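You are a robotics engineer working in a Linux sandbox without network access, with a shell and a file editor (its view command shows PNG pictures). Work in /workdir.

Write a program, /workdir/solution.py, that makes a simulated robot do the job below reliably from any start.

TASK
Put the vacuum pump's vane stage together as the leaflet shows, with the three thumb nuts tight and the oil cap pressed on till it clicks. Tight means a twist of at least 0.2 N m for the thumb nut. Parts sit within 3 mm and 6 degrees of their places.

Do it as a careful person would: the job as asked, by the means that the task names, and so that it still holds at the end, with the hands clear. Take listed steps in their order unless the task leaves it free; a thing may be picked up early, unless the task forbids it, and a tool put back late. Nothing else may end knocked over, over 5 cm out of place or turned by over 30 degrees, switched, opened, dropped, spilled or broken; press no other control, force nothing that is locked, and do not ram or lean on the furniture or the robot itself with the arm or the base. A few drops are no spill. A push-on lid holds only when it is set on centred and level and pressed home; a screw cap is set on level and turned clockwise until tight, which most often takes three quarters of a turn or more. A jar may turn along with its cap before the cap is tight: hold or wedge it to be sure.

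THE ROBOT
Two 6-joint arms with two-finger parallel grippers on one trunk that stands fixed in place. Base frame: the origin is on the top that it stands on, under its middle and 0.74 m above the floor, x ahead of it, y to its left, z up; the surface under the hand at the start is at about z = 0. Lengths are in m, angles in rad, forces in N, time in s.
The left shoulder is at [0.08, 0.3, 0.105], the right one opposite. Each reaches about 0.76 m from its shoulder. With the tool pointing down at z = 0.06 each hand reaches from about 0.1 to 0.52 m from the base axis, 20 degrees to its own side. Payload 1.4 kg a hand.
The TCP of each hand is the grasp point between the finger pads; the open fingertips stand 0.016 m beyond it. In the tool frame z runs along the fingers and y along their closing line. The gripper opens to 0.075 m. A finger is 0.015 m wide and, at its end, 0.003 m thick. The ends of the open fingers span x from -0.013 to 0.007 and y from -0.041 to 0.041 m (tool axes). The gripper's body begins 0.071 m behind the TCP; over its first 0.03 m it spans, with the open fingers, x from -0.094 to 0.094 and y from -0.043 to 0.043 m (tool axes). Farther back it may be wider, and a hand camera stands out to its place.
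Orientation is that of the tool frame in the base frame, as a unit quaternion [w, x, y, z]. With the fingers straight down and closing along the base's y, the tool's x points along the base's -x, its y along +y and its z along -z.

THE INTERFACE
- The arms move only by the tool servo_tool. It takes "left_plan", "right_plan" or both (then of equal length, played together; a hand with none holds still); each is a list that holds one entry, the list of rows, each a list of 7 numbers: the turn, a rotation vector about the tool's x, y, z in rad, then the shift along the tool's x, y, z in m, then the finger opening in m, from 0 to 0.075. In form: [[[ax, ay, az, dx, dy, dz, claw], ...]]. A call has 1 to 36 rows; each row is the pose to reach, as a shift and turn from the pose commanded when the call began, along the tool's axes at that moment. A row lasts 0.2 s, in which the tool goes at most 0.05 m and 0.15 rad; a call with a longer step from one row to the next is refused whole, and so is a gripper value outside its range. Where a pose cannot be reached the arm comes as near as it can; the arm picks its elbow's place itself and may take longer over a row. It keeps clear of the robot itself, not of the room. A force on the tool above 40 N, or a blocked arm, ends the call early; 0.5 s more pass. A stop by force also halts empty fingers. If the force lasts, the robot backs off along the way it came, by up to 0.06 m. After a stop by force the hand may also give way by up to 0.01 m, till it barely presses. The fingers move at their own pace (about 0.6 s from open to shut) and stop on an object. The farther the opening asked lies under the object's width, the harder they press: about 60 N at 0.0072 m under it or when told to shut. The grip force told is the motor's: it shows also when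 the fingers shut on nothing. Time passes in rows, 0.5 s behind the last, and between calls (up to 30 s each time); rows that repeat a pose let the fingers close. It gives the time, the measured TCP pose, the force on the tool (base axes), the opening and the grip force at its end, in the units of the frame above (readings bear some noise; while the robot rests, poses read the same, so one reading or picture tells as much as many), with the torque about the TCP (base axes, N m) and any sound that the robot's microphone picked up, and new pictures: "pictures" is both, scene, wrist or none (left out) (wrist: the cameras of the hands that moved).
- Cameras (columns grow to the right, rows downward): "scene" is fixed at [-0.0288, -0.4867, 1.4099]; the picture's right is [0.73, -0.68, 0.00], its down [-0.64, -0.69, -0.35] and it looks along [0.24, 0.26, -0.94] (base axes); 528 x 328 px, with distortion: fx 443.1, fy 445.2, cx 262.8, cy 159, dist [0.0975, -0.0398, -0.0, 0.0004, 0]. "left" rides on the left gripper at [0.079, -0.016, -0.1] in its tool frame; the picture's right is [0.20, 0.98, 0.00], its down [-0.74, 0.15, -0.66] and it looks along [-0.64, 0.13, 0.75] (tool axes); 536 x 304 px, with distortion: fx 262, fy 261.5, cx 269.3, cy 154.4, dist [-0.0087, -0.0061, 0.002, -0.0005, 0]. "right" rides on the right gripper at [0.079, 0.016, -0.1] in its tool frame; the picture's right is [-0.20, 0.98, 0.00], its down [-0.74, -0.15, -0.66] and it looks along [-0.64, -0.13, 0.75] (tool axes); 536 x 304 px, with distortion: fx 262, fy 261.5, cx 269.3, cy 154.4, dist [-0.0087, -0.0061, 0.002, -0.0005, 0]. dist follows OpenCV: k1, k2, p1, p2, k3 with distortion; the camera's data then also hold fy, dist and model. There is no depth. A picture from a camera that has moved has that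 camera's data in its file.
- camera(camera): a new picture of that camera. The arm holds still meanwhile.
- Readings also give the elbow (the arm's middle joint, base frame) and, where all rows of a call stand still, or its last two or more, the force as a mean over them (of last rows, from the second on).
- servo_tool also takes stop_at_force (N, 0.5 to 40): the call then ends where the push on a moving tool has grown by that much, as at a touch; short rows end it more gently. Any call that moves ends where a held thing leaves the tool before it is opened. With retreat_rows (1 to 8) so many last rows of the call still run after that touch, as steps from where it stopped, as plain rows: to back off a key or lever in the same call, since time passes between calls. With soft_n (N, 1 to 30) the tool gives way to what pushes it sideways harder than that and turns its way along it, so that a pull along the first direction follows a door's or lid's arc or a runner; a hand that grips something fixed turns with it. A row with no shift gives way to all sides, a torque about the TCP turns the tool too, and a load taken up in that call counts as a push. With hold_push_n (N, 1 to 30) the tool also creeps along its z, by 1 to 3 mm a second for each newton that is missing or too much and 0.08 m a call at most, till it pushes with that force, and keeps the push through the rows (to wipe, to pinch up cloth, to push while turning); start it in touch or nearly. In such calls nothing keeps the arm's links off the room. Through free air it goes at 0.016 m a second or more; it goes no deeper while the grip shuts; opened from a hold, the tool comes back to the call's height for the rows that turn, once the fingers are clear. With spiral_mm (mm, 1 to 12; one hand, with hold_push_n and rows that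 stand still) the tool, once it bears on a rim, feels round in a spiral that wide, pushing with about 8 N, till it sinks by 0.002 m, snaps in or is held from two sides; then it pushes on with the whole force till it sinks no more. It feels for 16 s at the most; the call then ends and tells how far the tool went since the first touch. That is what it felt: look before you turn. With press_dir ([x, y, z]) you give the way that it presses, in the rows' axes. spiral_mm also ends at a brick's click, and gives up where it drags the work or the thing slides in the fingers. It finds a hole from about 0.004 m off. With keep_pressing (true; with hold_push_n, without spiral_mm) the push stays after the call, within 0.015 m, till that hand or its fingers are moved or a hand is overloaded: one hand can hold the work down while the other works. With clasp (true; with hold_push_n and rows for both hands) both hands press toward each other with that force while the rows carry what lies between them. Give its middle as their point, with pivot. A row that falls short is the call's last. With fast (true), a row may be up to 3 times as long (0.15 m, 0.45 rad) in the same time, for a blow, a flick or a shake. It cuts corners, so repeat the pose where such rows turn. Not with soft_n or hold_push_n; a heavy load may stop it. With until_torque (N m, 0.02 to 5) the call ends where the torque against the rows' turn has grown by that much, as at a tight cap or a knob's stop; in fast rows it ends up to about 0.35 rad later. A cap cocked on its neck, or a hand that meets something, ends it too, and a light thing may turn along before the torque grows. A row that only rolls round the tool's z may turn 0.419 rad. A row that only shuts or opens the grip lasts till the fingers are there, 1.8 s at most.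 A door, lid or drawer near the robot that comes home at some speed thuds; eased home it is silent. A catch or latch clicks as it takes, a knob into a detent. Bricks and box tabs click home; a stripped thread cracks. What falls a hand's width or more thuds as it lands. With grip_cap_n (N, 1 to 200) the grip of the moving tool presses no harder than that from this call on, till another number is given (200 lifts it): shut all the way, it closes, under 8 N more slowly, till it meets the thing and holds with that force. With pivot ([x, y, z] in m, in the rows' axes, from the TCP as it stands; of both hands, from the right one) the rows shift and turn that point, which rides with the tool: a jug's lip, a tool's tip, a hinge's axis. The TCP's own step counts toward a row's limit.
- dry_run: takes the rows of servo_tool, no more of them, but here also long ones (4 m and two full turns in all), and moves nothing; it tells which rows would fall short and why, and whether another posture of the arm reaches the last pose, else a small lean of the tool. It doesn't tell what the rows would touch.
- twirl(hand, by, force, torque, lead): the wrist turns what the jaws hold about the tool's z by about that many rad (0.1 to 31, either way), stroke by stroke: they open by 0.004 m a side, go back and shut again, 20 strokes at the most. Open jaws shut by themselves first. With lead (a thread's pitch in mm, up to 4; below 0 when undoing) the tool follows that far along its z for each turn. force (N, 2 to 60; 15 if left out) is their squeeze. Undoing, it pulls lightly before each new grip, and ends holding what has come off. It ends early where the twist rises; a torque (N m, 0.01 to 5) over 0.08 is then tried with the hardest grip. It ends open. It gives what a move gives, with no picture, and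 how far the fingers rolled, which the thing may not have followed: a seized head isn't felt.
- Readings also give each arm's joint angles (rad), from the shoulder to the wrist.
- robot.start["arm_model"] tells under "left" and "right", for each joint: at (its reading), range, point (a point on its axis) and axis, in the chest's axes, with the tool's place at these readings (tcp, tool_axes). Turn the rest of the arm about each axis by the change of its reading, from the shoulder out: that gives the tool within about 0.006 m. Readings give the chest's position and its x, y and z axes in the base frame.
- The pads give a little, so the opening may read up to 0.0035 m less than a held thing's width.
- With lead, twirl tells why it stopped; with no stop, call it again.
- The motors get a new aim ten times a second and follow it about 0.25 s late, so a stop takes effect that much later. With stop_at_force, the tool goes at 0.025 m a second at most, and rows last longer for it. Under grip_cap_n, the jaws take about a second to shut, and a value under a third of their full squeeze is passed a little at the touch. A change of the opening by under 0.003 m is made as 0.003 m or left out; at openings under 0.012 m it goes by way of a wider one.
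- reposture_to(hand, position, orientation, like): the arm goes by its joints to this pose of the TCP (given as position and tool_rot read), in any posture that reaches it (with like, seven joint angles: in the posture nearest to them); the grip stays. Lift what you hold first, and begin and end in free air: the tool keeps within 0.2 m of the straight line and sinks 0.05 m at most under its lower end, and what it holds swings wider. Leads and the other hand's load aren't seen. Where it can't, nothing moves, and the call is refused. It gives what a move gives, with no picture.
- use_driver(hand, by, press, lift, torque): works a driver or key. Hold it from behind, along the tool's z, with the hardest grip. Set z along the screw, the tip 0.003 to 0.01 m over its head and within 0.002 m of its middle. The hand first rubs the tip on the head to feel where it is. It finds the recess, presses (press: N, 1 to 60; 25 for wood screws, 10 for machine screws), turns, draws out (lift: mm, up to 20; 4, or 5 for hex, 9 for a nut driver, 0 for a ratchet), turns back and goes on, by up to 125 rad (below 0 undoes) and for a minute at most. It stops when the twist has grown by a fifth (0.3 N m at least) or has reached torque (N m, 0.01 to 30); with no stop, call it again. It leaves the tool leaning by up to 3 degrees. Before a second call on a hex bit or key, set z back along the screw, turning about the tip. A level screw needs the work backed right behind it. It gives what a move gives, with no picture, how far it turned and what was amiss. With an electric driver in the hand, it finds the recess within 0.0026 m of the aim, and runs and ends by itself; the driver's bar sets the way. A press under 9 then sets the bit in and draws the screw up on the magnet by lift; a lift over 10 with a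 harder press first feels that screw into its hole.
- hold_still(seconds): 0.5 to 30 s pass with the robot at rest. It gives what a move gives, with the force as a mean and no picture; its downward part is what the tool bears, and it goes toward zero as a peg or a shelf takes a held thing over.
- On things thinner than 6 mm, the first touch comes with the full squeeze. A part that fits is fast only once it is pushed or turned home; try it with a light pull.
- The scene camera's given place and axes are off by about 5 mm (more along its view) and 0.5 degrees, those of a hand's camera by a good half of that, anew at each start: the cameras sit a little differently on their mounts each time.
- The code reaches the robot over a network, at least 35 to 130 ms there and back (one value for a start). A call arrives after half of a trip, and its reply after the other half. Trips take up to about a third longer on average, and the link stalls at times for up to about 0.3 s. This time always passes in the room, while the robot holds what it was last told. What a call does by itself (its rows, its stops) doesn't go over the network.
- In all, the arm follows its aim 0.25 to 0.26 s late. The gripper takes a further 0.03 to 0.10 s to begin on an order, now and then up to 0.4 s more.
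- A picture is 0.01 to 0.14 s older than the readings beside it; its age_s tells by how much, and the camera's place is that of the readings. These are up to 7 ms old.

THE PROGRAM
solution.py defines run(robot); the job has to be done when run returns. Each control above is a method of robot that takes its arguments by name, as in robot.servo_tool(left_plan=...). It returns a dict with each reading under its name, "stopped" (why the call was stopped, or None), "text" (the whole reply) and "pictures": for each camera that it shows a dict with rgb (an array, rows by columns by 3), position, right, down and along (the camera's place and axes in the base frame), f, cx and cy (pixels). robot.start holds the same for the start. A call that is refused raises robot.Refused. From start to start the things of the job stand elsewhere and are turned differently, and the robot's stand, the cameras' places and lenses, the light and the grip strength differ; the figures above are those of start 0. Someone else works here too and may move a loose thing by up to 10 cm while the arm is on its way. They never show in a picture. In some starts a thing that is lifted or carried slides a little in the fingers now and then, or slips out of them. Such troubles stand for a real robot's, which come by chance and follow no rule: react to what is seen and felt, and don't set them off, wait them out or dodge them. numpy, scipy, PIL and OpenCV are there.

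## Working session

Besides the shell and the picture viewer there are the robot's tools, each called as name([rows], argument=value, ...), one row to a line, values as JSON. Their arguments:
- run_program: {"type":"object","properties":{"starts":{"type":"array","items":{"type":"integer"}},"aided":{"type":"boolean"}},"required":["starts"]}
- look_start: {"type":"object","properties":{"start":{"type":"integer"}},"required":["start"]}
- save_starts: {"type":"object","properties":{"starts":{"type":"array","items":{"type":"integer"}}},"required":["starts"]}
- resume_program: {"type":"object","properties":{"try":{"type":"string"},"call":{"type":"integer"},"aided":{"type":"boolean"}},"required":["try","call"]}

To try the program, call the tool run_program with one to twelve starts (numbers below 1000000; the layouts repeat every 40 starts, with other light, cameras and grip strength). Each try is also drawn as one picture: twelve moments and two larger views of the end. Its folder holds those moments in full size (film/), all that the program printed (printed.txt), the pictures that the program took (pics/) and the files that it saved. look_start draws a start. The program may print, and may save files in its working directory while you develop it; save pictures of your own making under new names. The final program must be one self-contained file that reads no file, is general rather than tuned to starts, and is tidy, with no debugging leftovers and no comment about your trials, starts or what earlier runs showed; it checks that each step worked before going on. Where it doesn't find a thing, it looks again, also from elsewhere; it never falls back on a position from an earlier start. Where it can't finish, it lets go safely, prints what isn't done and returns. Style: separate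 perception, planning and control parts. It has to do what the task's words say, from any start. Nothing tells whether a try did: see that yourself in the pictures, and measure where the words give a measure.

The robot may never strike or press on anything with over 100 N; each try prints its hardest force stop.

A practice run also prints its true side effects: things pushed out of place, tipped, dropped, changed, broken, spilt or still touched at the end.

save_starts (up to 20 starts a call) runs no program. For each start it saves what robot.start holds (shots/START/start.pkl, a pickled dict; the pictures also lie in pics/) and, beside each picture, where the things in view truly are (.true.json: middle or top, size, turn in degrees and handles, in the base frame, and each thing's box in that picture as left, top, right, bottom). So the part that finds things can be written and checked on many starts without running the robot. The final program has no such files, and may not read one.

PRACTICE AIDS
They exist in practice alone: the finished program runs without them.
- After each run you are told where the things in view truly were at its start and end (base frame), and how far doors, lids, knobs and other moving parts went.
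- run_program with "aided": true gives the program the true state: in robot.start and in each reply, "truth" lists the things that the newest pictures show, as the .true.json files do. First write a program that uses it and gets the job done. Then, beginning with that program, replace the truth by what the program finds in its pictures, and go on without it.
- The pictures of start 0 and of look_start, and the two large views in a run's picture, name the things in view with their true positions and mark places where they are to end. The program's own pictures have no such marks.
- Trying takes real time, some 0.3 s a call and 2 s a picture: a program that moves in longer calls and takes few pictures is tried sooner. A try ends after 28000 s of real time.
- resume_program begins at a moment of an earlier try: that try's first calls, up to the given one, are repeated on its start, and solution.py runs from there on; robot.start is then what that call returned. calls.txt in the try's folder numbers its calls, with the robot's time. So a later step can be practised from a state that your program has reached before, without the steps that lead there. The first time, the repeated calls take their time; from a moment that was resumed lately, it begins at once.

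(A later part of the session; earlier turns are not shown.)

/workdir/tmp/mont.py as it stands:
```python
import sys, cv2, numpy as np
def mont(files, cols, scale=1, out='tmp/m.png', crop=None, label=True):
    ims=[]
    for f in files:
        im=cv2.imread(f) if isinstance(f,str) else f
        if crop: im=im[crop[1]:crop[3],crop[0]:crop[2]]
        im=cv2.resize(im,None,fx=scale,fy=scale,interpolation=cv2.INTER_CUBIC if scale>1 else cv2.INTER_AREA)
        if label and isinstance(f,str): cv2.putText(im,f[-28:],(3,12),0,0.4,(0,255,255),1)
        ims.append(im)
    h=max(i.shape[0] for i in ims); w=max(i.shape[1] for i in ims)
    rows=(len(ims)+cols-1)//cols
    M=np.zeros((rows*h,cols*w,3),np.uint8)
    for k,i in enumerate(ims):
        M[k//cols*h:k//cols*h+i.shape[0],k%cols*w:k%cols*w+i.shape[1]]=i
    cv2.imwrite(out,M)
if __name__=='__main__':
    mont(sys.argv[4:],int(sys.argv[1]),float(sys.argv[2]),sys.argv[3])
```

```bash
cd /workdir && for s in 46 44; do echo == $s; dev/tr 39:$s | grep -v "servo_tool\|reposture\|dry \|at grip" | awk '/DONE rotor/{exit} {print}' | sed -n '12,$p' | cut -c1-150; done
```

```text
== 46
[22] CHECKPOINT
[24] grip dowel pin left yaw -91 pitch 10 10 8 aside 0.0 open 24 room 8 0.03
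[24] doubt pump base 6.065420577846738
[31] gap 6.5 8.0
[32] in hand [-0.2   0.13 -0.32 -0.03  0.08  0.52]
[33] presented [ 0.9 -0.  -0. ] [ 0.3  1.4 24.9]
[35] at 16 [ 0.3  0.2 -0. ] [-0.2  0.4 14.8]
[36] at 5 [-0.2 -0.3 -0. ] [0.  0.4 9.5]
[37] spiral [ 0.  -0.7 -0. ] [0.8 0.3 4. ]
[39] at 0 [-0.2 -0.5 -0. ] [0.9 0.5 3.9]
[41] pressed [ 0.2 -0.2 -0. ] [ 0.7  0.8 -1. ]
[43] left True [-0.2 -0.1  0. ] [-0.2  0.1  0.1]
[43] DONE dowel pin
[43] CHECKPOINT
[44] grip dowel pin left yaw -76 pitch 9 10 8 aside 0.0 open 24 room 9 0.03
[48] gap 6.8 8.0
[49] in hand [-0.3  -0.63 -0.92 -0.1   0.06 -1.21]
[49] FORCED DROP dowel pin 4 [399.63 170.44 132.89]
[51]   camera right rows 0 t None gap None F None M None  {'taken': ''}
[51] TRUTH [([0.323, 0.041, 0.057], 1, 28.0), ([0.426, 0.185, 0.004], 90, -139.0)]
[51] TROUBLE it slipped out of the fingers
[54] found dowel pin 1.05 102 [416.3 175.2   3.9] [-0.63  0.77 -0.  ] -141
[59] grip dowel pin left yaw 37 pitch 10 0 34 aside 0.0 open 50 room 37 0.03
[62] MOVED dowel pin
[62] TROUBLE it is not where it seemed to be
[67] found dowel pin 1.02 128 [382.6 138.4   3.9] [-0.63  0.77  0.  ] -141
[72] grip dowel pin left yaw -141 pitch -5 0 34 aside 0.0 open 47 room 6 0.03
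[79] gap 32.5 34.0
[80] in hand [-0.09 -0.21 -0.21  1.77 -0.02 -1.91]
[81] presented [ 0.  -0.1 -0.3] [-0.3  0.2 17.7]
[83] at 4 [ 0.  -0.1  0.6] [-0.1  0.6  4.9]
[84] at -2 [ 0.  -0.2  0.1] [ 0.5 -0.6 -0.4]
[89] grip dowel pin right yaw 6 pitch 50 -40 8 aside 0.0 open 24 room 31 0.03
[89] doubt dowel pin 7.381142545876554
[98] gap 6.5 8.0
[99] in hand [-0.21  0.93  0.16 -0.18 -0.04  0.05]
[100] presented [-0.5 -0.1  0. ] [-6.   0.3 24.7]
[102] at 22 [ 0.  -0.2 -0. ] [ 0.1  0.3 21.8]
[103] at 5 [ 0.8  0.  -0. ] [-0.5  0.3 10.9]
[104] spiral [ 5.4  0.1 -0. ] [-2.1  8.7  6.4]
[106] at 0 [ 2.9  0.3 -0. ] [-2.   7.7  6.1]
[108] pressed [ 3.2  0.3 -0. ] [-2.1  7.7  5.7]
[110] left None [0. 0. 0.] [ 0.  -0.   5.7]
[118] tamped -20.1156179768211
[119] DONE dowel pin
[119] CHECKPOINT
[122] grip rotor left yaw 100 pitch 10 10 52 aside 0.0 open 68 room 1000 0.03
[126] gap 51.2 52.0
[127] in hand [-0.34 -0.69 -0.33  0.04  0.01  0.32]
[128] presented [0.7 0.1 0.8] [ 0.7  1.7 34.4]
[130] at 28 [ 0.8  0.7 -0.4] [-0.1  0.1 30.2]
[131] at 18 [ 0.2  0.1 -0.1] [ 0.  -0.4 15.3]
[132] at 0 [ 0.   0.1 -0.1] [-0.4 -0.2 -0.4]
[134] left True [-0.2  0.1 -0.1] [-0.2  0.2 -0.2]
== 44
[22] CHECKPOINT
[24] grip dowel pin left yaw 41 pitch 10 10 8 aside 0.0 open 24 room 8 0.03
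[24] doubt dowel pin 4.9832721733959495
[31] gap 6.5 8.0
[32] in hand [-0.    0.02 -0.17  0.74 -0.01  0.88]
[33] presented [-0.3 -0.4  0. ] [-2.  -0.5 27.8]
[35] at 16 [ 0.1  0.4 -0. ] [-2.4  0.4 15.9]
[36] at 16 [ 0.   0.1 -0. ] [-0.6  0.1 15.9]
[37] at 5 [ 0.  0. -0.] [0.3 0.2 8.5]
[38] spiral [-1.  -1.5  0. ] [0.7 0.2 4.2]
[40] at 0 [-0.3 -0.4  0. ] [0.7 0.2 4. ]
[42] pressed [-0.4  0.3 -0. ] [-0.1 -0.   0. ]
[44] left True [-0.1  0.3 -0. ] [-0.1  0.2 -0.2]
[44] DONE dowel pin
[44] CHECKPOINT
[45] grip dowel pin left yaw 42 pitch 19 20 8 aside 0.0 open 24 room 9 0.03
[49] gap 6.5 8.0
[50] in hand [ 0.16 -0.3   0.39 -1.21 -0.02  0.44]
[50] FORCED DROP dowel pin 6 [396.94 411.96 137.72]
[52]   camera right rows 0 t None gap None F None M None  {'taken': ''}
[52] TRUTH [([0.428, 0.444, 0.004], 90, -142.0)]
[52] TROUBLE it slipped out of the fingers
[55] found dowel pin 1.1 94 [463.  419.8   3.9] [-0.55  0.83 -0.  ] -146
[59] grip dowel pin left yaw -55 pitch 45 -45 8 aside 0.0 open 24 room 13 0.03
[64] grip dowel pin left yaw 124 pitch -30 60 8 aside 0.0 open 24 room 11 0.03
[69] gap 6.7 8.0
[70] in hand [ 0.08  0.31 -0.02  0.91 -0.02  1.56]
[71] presented [-0.6  1.6 -0. ] [-3.7  3.3 25.2]
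[73] at 16 [-0.1  0.1  0. ] [-0.5 -0.1 15.3]
[74] at 5 [ 0.2 -0.2 -0. ] [1.  0.6 9.9]
[75] spiral [ 3.9 -2.8 -0. ] [3.5 4.  4.5]
[77] at 0 [ 1.4 -1.3 -0. ] [3.  3.3 4.4]
[79] pressed [ 1.5 -1.6 -0. ] [2.6 3.1 1. ]
[81] left True [-0.2  0.2  0. ] [-0.   0.2  0.8]
[81] DONE dowel pin
[81] CHECKPOINT
[82] grip rotor left yaw 41 pitch 30 30 52 aside 0.0 open 68 room 47 0.03
[86] gap 51.2 52.0
[87] in hand [-0.32  0.02 -0.81  0.5   0.12 -0.07]
[88] presented [-0.8  0.6 -1. ] [ 0.4 -2.6 39.5]
[90] at 28 [0.1 0.2 0. ] [-2.4  0.1 30.4]
[91] at 28 [ 0.4 -0.4  0.1] [ 1.1  0.6 30.1]
[92] at 28 [ 0.1  0.3 -0.3] [ 0.3 -0.9 28.7]
[93] at 28 [ 0.   0.3 -0.3] [ 0.3 -0.8 28.8]
[94] at 28 [ 0.3  0.6 -1. ] [-0.3 -0.3 28.8]
[95] at 18 [-0.1  0.1 -0.1] [-0.5  0.3 17.6]
[96] at 0 [ 0.1  0.3 -0. ] [-0.6  0.   0.1]
[98] left True [-0.4  0.  -0.2] [-0.3 -0.5 -0.1]
```

```bash
cd /workdir && for s in 40; do echo == $s; dev/tr 39:$s | grep -v "servo_tool\|reposture\|dry \|at grip" | sed -n '12,$p' | cut -c1-150 | head -70; done
```

```text
== 40
[21] CHECKPOINT
[25] grip dowel pin left yaw -14 pitch 10 10 8 aside 0.0 open 24 room 8 0.03
[30] gap 6.5 8.0
[31] in hand [-0.15  0.38 -0.39 -0.05  0.03 -0.37]
[32] presented [ 0.4  0.  -0. ] [-2.3 -2.4 21.5]
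[34] at 16 [ 0.5  0.3 -0. ] [ 0.   0.4 12.2]
[35] at 5 [-0.2 -0.2  0. ] [ 0.   0.3 10.2]
[36] spiral [-0.9 -0.8  0. ] [ 0.3 -0.4  1.3]
[39] pressed [-0.9 -0.7  0. ] [ 0.3 -0.2  0.1]
[41] left True [-0.2  0.3  0. ] [-0.1  0.1 -0.3]
[41] DONE dowel pin
[41] CHECKPOINT
[42] grip dowel pin left yaw -30 pitch 29 30 8 aside 0.0 open 24 room 9 0.03
[47] gap 6.5 8.0
[48] in hand [-0.27  0.42 -0.35  0.95  0.02 -0.71]
[48] FORCED DROP dowel pin 6 [395.43  30.45 196.93]
[50]   camera right rows 0 t None gap None F None M None  {'taken': ''}
[50] TRUTH [([0.385, -0.057, 0.004], 90, -14.0)]
[50] TROUBLE it slipped out of the fingers
[53] found dowel pin 1.15 98 [382.  -56.    3.9] [-0.26 -0.97 -0.  ] -15
[60] grip dowel pin right yaw -14 pitch -5 0 34 aside 0.0 open 50 room 8 0.03
[67] gap 32.5 34.0
[68] in hand [-0.26  1.05  0.4  -1.01 -0.01 -1.89]
[69] presented [ 0.  -0.  -0.4] [-4.6  0.5 15.2]
[71] at 4 [ 0.2 -0.2  0.3] [0.6 0.7 4.5]
[72] at 4 [ 0.2 -0.1  0.6] [ 0.3 -0.6  4.1]
[73] at -2 [ 0.1 -0.1  0.3] [-1.8  0.7 -3.3]
[76] grip dowel pin right yaw 56 pitch 45 -45 8 aside 0.0 open 24 room 7 0.03
[81] gap 6.5 8.0
[82] in hand [ 0.43  0.28 -0.37  0.17 -0.03 -0.62]
[83] presented [ 0.2 -0.7 -0. ] [ 1.7 -0.5 29.3]
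[85] at 16 [-0.2  0.2  0. ] [-0.1 -0.  15.2]
[86] at 5 [ 1.1  0.3 -0. ] [-0.6  0.1 11.2]
[87] spiral [ 5.9 -1.  -0. ] [0.2 2.9 6.9]
[89] at 0 [ 1.6 -0.  -0. ] [0.2 2.6 7. ]
[91] pressed [ 1.7  0.4 -0. ] [0.  2.3 4.5]
[93] left True [-1.5  0.1  0. ] [0.2 1.  5. ]
[99] tamped 2.4444824131537035
[100] DONE dowel pin
[100] CHECKPOINT
[101] grip rotor right yaw 34 pitch 10 10 52 aside 0.0 open 68 room 50 0.03
[105] gap 51.2 52.0
[106] in hand [-0.07 -0.45 -0.13 -0.07 -0.1  -0.46]
[107] presented [-1.2 -0.4 -0.5] [ 0.8 -1.3 39.5]
[109] at 28 [-0.1  0.   0.1] [ 1.1  0.8 27.8]
[110] at 28 [-0.2  0.1 -0.9] [ 0.6  0.4 27.9]
[111] at 18 [0.1 0.1 0.1] [-0.2  0.9 17.9]
[112] at 0 [ 0.2  0.  -0. ] [-0.1  0.4  1. ]
[114] left True [-0.2 -0.1  0.1] [-0.1  0.  -0.2]
[114] DONE rotor
[114] CHECKPOINT
[115] grip stator ring right yaw -21 pitch 20 20 11 aside 0.0 open 27 room 37 0.03
[119] gap 9.6 11.0
[120] in hand [ 1.02 -0.6   1.79  0.21 -0.19 -0.28]
[121] presented [-0.4 -0.2 -0.8] [ 0.2 -4.2 69.1]
[123] at 55 [ 0.8 -0.9  0.4] [ 2.3  3.  64. ]
[125] at 55 [ 1.3 -1.4  0.3] [ 4.2  4.7 65. ]
[127] at 61 [ 1.3 -1.4  0.3] [ 4.4  4.6 65.4]
[129] at 61 [ 1.4 -1.4  0.3] [ 4.5  4.8 65.5]
[131] at 61 [ 1.3 -1.4  0.3] [ 4.7  5.  65.6]
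[133] at 44 [ 2.5 -2.4 -0.2] [ 6.   7.1 65.6]
[134] spiral [ 2.9 -3.   0.2] [ 2.8 16.6 48.8]
[137] at 61 [ 3.1 -1.6  1.1] [ 6.5 16.  65.8]
[139] at 61 [ 2.8 -1.3  0.6] [ 6.9 12.7 65.3]
[141] at 61 [ 2.7 -1.4  0.6] [ 6.8 12.6 65.4]
[143] at 61 [ 2.7 -1.4  0.5] [ 6.9 12.5 65.5]
[145] at 61 [ 2.6 -1.3  0.5] [ 6.6 11.5 64.6]
[147] at 44 [ 3.3 -1.8  0.4] [ 5.1 11.8 54.7]
[151] left False [0. 0. 0.] [ 0.  -0.  11.7]
[154] TROUBLE it is not in its place
```

```bash
cd /workdir && dev/tr 39:40 119 135 v | cut -c1-230; python dev/view.py 39:40 121 125 133 134 147 151
```

```text
[119]   servo_tool right rows 4 t 304.7 gap 0.0096 F [0.0, -0.9, 0.5] M [0.24, -0.04, 0.0]  
[119] gap 9.6 11.0
[120]   servo_tool right rows 7 t 306.8 gap 0.0096 F [0.2, -0.3, -6.2] M [0.25, -0.03, -0.03]  
[120]      see stator ri sup 0.60 len 1595 chi   5.0 [ 0.6 -0.4 -1.7  0.7 -0.3  0.4]
[120]      see pump base sup 0.83 len  299 chi   5.4 [ 0.  -0.2  0.2  0.5 -0.5  0.6]
[120]      see vane rack sup 0.90 len  172 chi   2.3 [ 0.1 -0.   0.2 -0.1 -0.1  0.3]
[120] in hand [ 1.02 -0.6   1.79  0.21 -0.19 -0.28]
[121]   servo_tool right rows 32 t 314.9 gap 0.0087 F [-1.9, -0.2, -6.4] M [0.03, 0.07, 0.0]  
[121]      see pump base sup 0.79 len  337 chi  14.4 [ 0.5  0.2 -0.2 -0.2  2.3 -0.8]
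[121]      see stator ri sup 0.31 len 1606 chi 2501.1 [ 2.3  0.3  0.5 -0.4 -1.3 -5.6]
[121]      see rotor     sup 0.66 len  220 chi   0.2 [ 0.   0.1  0.  -0.2  0.1  0.2]
[121]      see dowel pin sup 0.73 len  106 chi   0.9 [-0.1 -0.1 -0.   0.1  0.2 -0. ]
[121] presented [-0.4 -0.2 -0.8] [ 0.2 -4.2 69.1]
[122]   reposture_to right rows 0 t 316.1 gap 0.0087 F [0.2, 1.2, -6.0] M [-0.04, 0.18, 0.06]  
[123]   servo_tool right rows 6 t 317.9 gap 0.0081 F [-0.1, 0.8, 0.7] M [0.02, -0.03, 0.02]  
[123]      see pump base sup 0.65 len  280 chi   4.4 [ 0.2  0.2  0.  -0.7  0.6 -0.3]
[123]      see stator ri sup 0.17 len 1576 chi   8.1 [-0.3 -0.1  0.   0.2 -0.1 -0.4]
[123]      see rotor     sup 0.59 len  360 chi  84.0 [-0.1  0.3  1.5 -1.7  1.4  1.6]
[123]      see dowel pin sup 0.77 len   90 chi   0.2 [-0.  -0.  -0.  -0.   0.   0.1]
[123] at 55 [ 0.8 -0.9  0.4] [ 2.3  3.  64. ]
[124]   reposture_to right rows 0 t 319.1 gap 0.0081 F [-0.1, 1.3, -2.0] M [-0.01, -0.02, 0.06]  
[125]   servo_tool right rows 5 t 320.8 gap 0.0081 F [-0.1, 1.8, -0.1] M [-0.06, 0.05, 0.02]  
[125]      see pump base sup 0.63 len  302 chi   3.4 [-0.1  0.  -0.3  0.3 -0.  -0.2]
[125]      see stator ri sup 0.18 len 1563 chi 120.1 [-1.6 -0.  -0.5 -0.  -1.3 -0.7]
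[125]      see rotor     sup 0.58 len  306 chi   5.8 [-0.   0.2  0.4 -0.6  0.3  0.2]
[125]      see dowel pin sup 0.61 len   58 chi   0.4 [ 0.  -0.  -0.  -0.   0.2 -0. ]
[125] at 55 [ 1.3 -1.4  0.3] [ 4.2  4.7 65. ]
[126]   reposture_to right rows 0 t 321.9 gap 0.0081 F [-0.3, 0.1, -3.7] M [-0.01, 0.02, -0.01]  
[127]   servo_tool right rows 5 t 323.6 gap 0.0081 F [0.5, -0.5, -3.3] M [0.04, -0.04, 0.07]  
[127]      see pump base sup 0.58 len  304 chi   3.5 [ 0.   0.  -0.2  0.4 -0.1 -0.1]
[127]      see stator ri sup 0.16 len 1588 chi   8.6 [-0.   0.  -0.3 -0.   0.2 -0.4]
[127]      see rotor     sup 0.59 len  314 chi   3.2 [ 0.   0.1  0.2 -0.5  0.2  0.2]
[127]      see dowel pin sup 0.66 len   58 chi   0.1 [ 0.1  0.   0.  -0.   0.   0. ]
[127] at 61 [ 1.3 -1.4  0.3] [ 4.4  4.6 65.4]
[128]   reposture_to right rows 0 t 324.8 gap 0.0081 F [-1.0, -0.3, -3.4] M [-0.06, -0.01, 0.01]  
[129]   servo_tool right rows 5 t 326.5 gap 0.0081 F [-0.5, 1.0, -3.9] M [0.03, 0.02, 0.04]  
[129]      see pump base sup 0.56 len  315 chi   1.6 [ 0.1  0.1 -0.1 -0.1 -0.  -0.2]
[129]      see stator ri sup 0.23 len 1615 chi 2625.9 [ 3.1  0.6 -3.3 -0.2 -0.3 -4.7]
[129]      see rotor     sup 0.64 len  372 chi   4.5 [ 0.  -0.3 -0.2 -0.6  0.2  1.4]
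[129] at 61 [ 1.4 -1.4  0.3] [ 4.5  4.8 65.5]
[130]   reposture_to right rows 0 t 327.7 gap 0.0081 F [-0.1, -0.1, -3.2] M [-0.05, -0.01, -0.06]  
[131]   servo_tool right rows 5 t 329.3 gap 0.0081 F [-1.2, 1.0, -3.7] M [0.04, 0.04, 0.04]  
[131]      see pump base sup 0.56 len  312 chi   3.0 [ 0.1  0.  -0.2  0.1 -0.1 -0.4]
[131]      see stator ri sup 0.22 len 1627 chi 2672.0 [ 3.7  0.8 -3.2 -0.2 -0.  -4.4]
[131]      see rotor     sup 0.55 len  320 chi   0.6 [ 0.1  0.1  0.  -0.2  0.1  0.1]
[131] at 61 [ 1.3 -1.4  0.3] [ 4.7  5.  65.6]
[132]   reposture_to right rows 0 t 330.5 gap 0.0081 F [-0.9, 0.0, -3.5] M [-0.04, 0.07, 0.01]  
[133]   servo_tool right rows 6 t 332.3 gap 0.0077 F [1.1, -0.6, 6.7] M [-0.02, 0.08, 0.04]  
[133]      see pump base sup 0.57 len  334 chi   1.6 [ 0.1  0.  -0.1 -0.3 -0.1 -0.4]
[133]      see stator ri sup 0.19 len 1562 chi   3.6 [-0.  -0.1  0.2  0.1  0.   0.1]
[133]      see rotor     sup 0.60 len  348 chi   0.6 [-0.1  0.1  0.  -0.  -0.   0.2]
[133] at 44 [ 2.5 -2.4 -0.2] [ 6.   7.1 65.6]
[134]   servo_tool right rows 2 t 346.1 gap 0.0077 F [-0.8, -0.5, -0.4] M [0.05, -0.13, -0.04] stopped in row 2 (right hand): it sank and bears again, or is held from two sides; the commanded pose is 
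[134]      see pump base sup 0.82 len  308 chi   9.5 [ 0.1  0.3  0.1 -1.3  0.8 -0.1]
[134]      see stator ri sup 0.19 len 1548 chi 107.5 [-1.8 -0.2  0.1  0.1 -0.6  0. ]
[134]      see rotor     sup 0.81 len  328 chi   0.9 [-0.   0.1 -0.1 -0.1  0.1  0.2]
[134] spiral [ 2.9 -3.   0.2] [ 2.8 16.6 48.8]
[135]   reposture_to right rows 0 t 347.2 gap 0.0077 F [-1.4, -0.5, -2.0] M [-0.02, -0.07, 0.01]  
```

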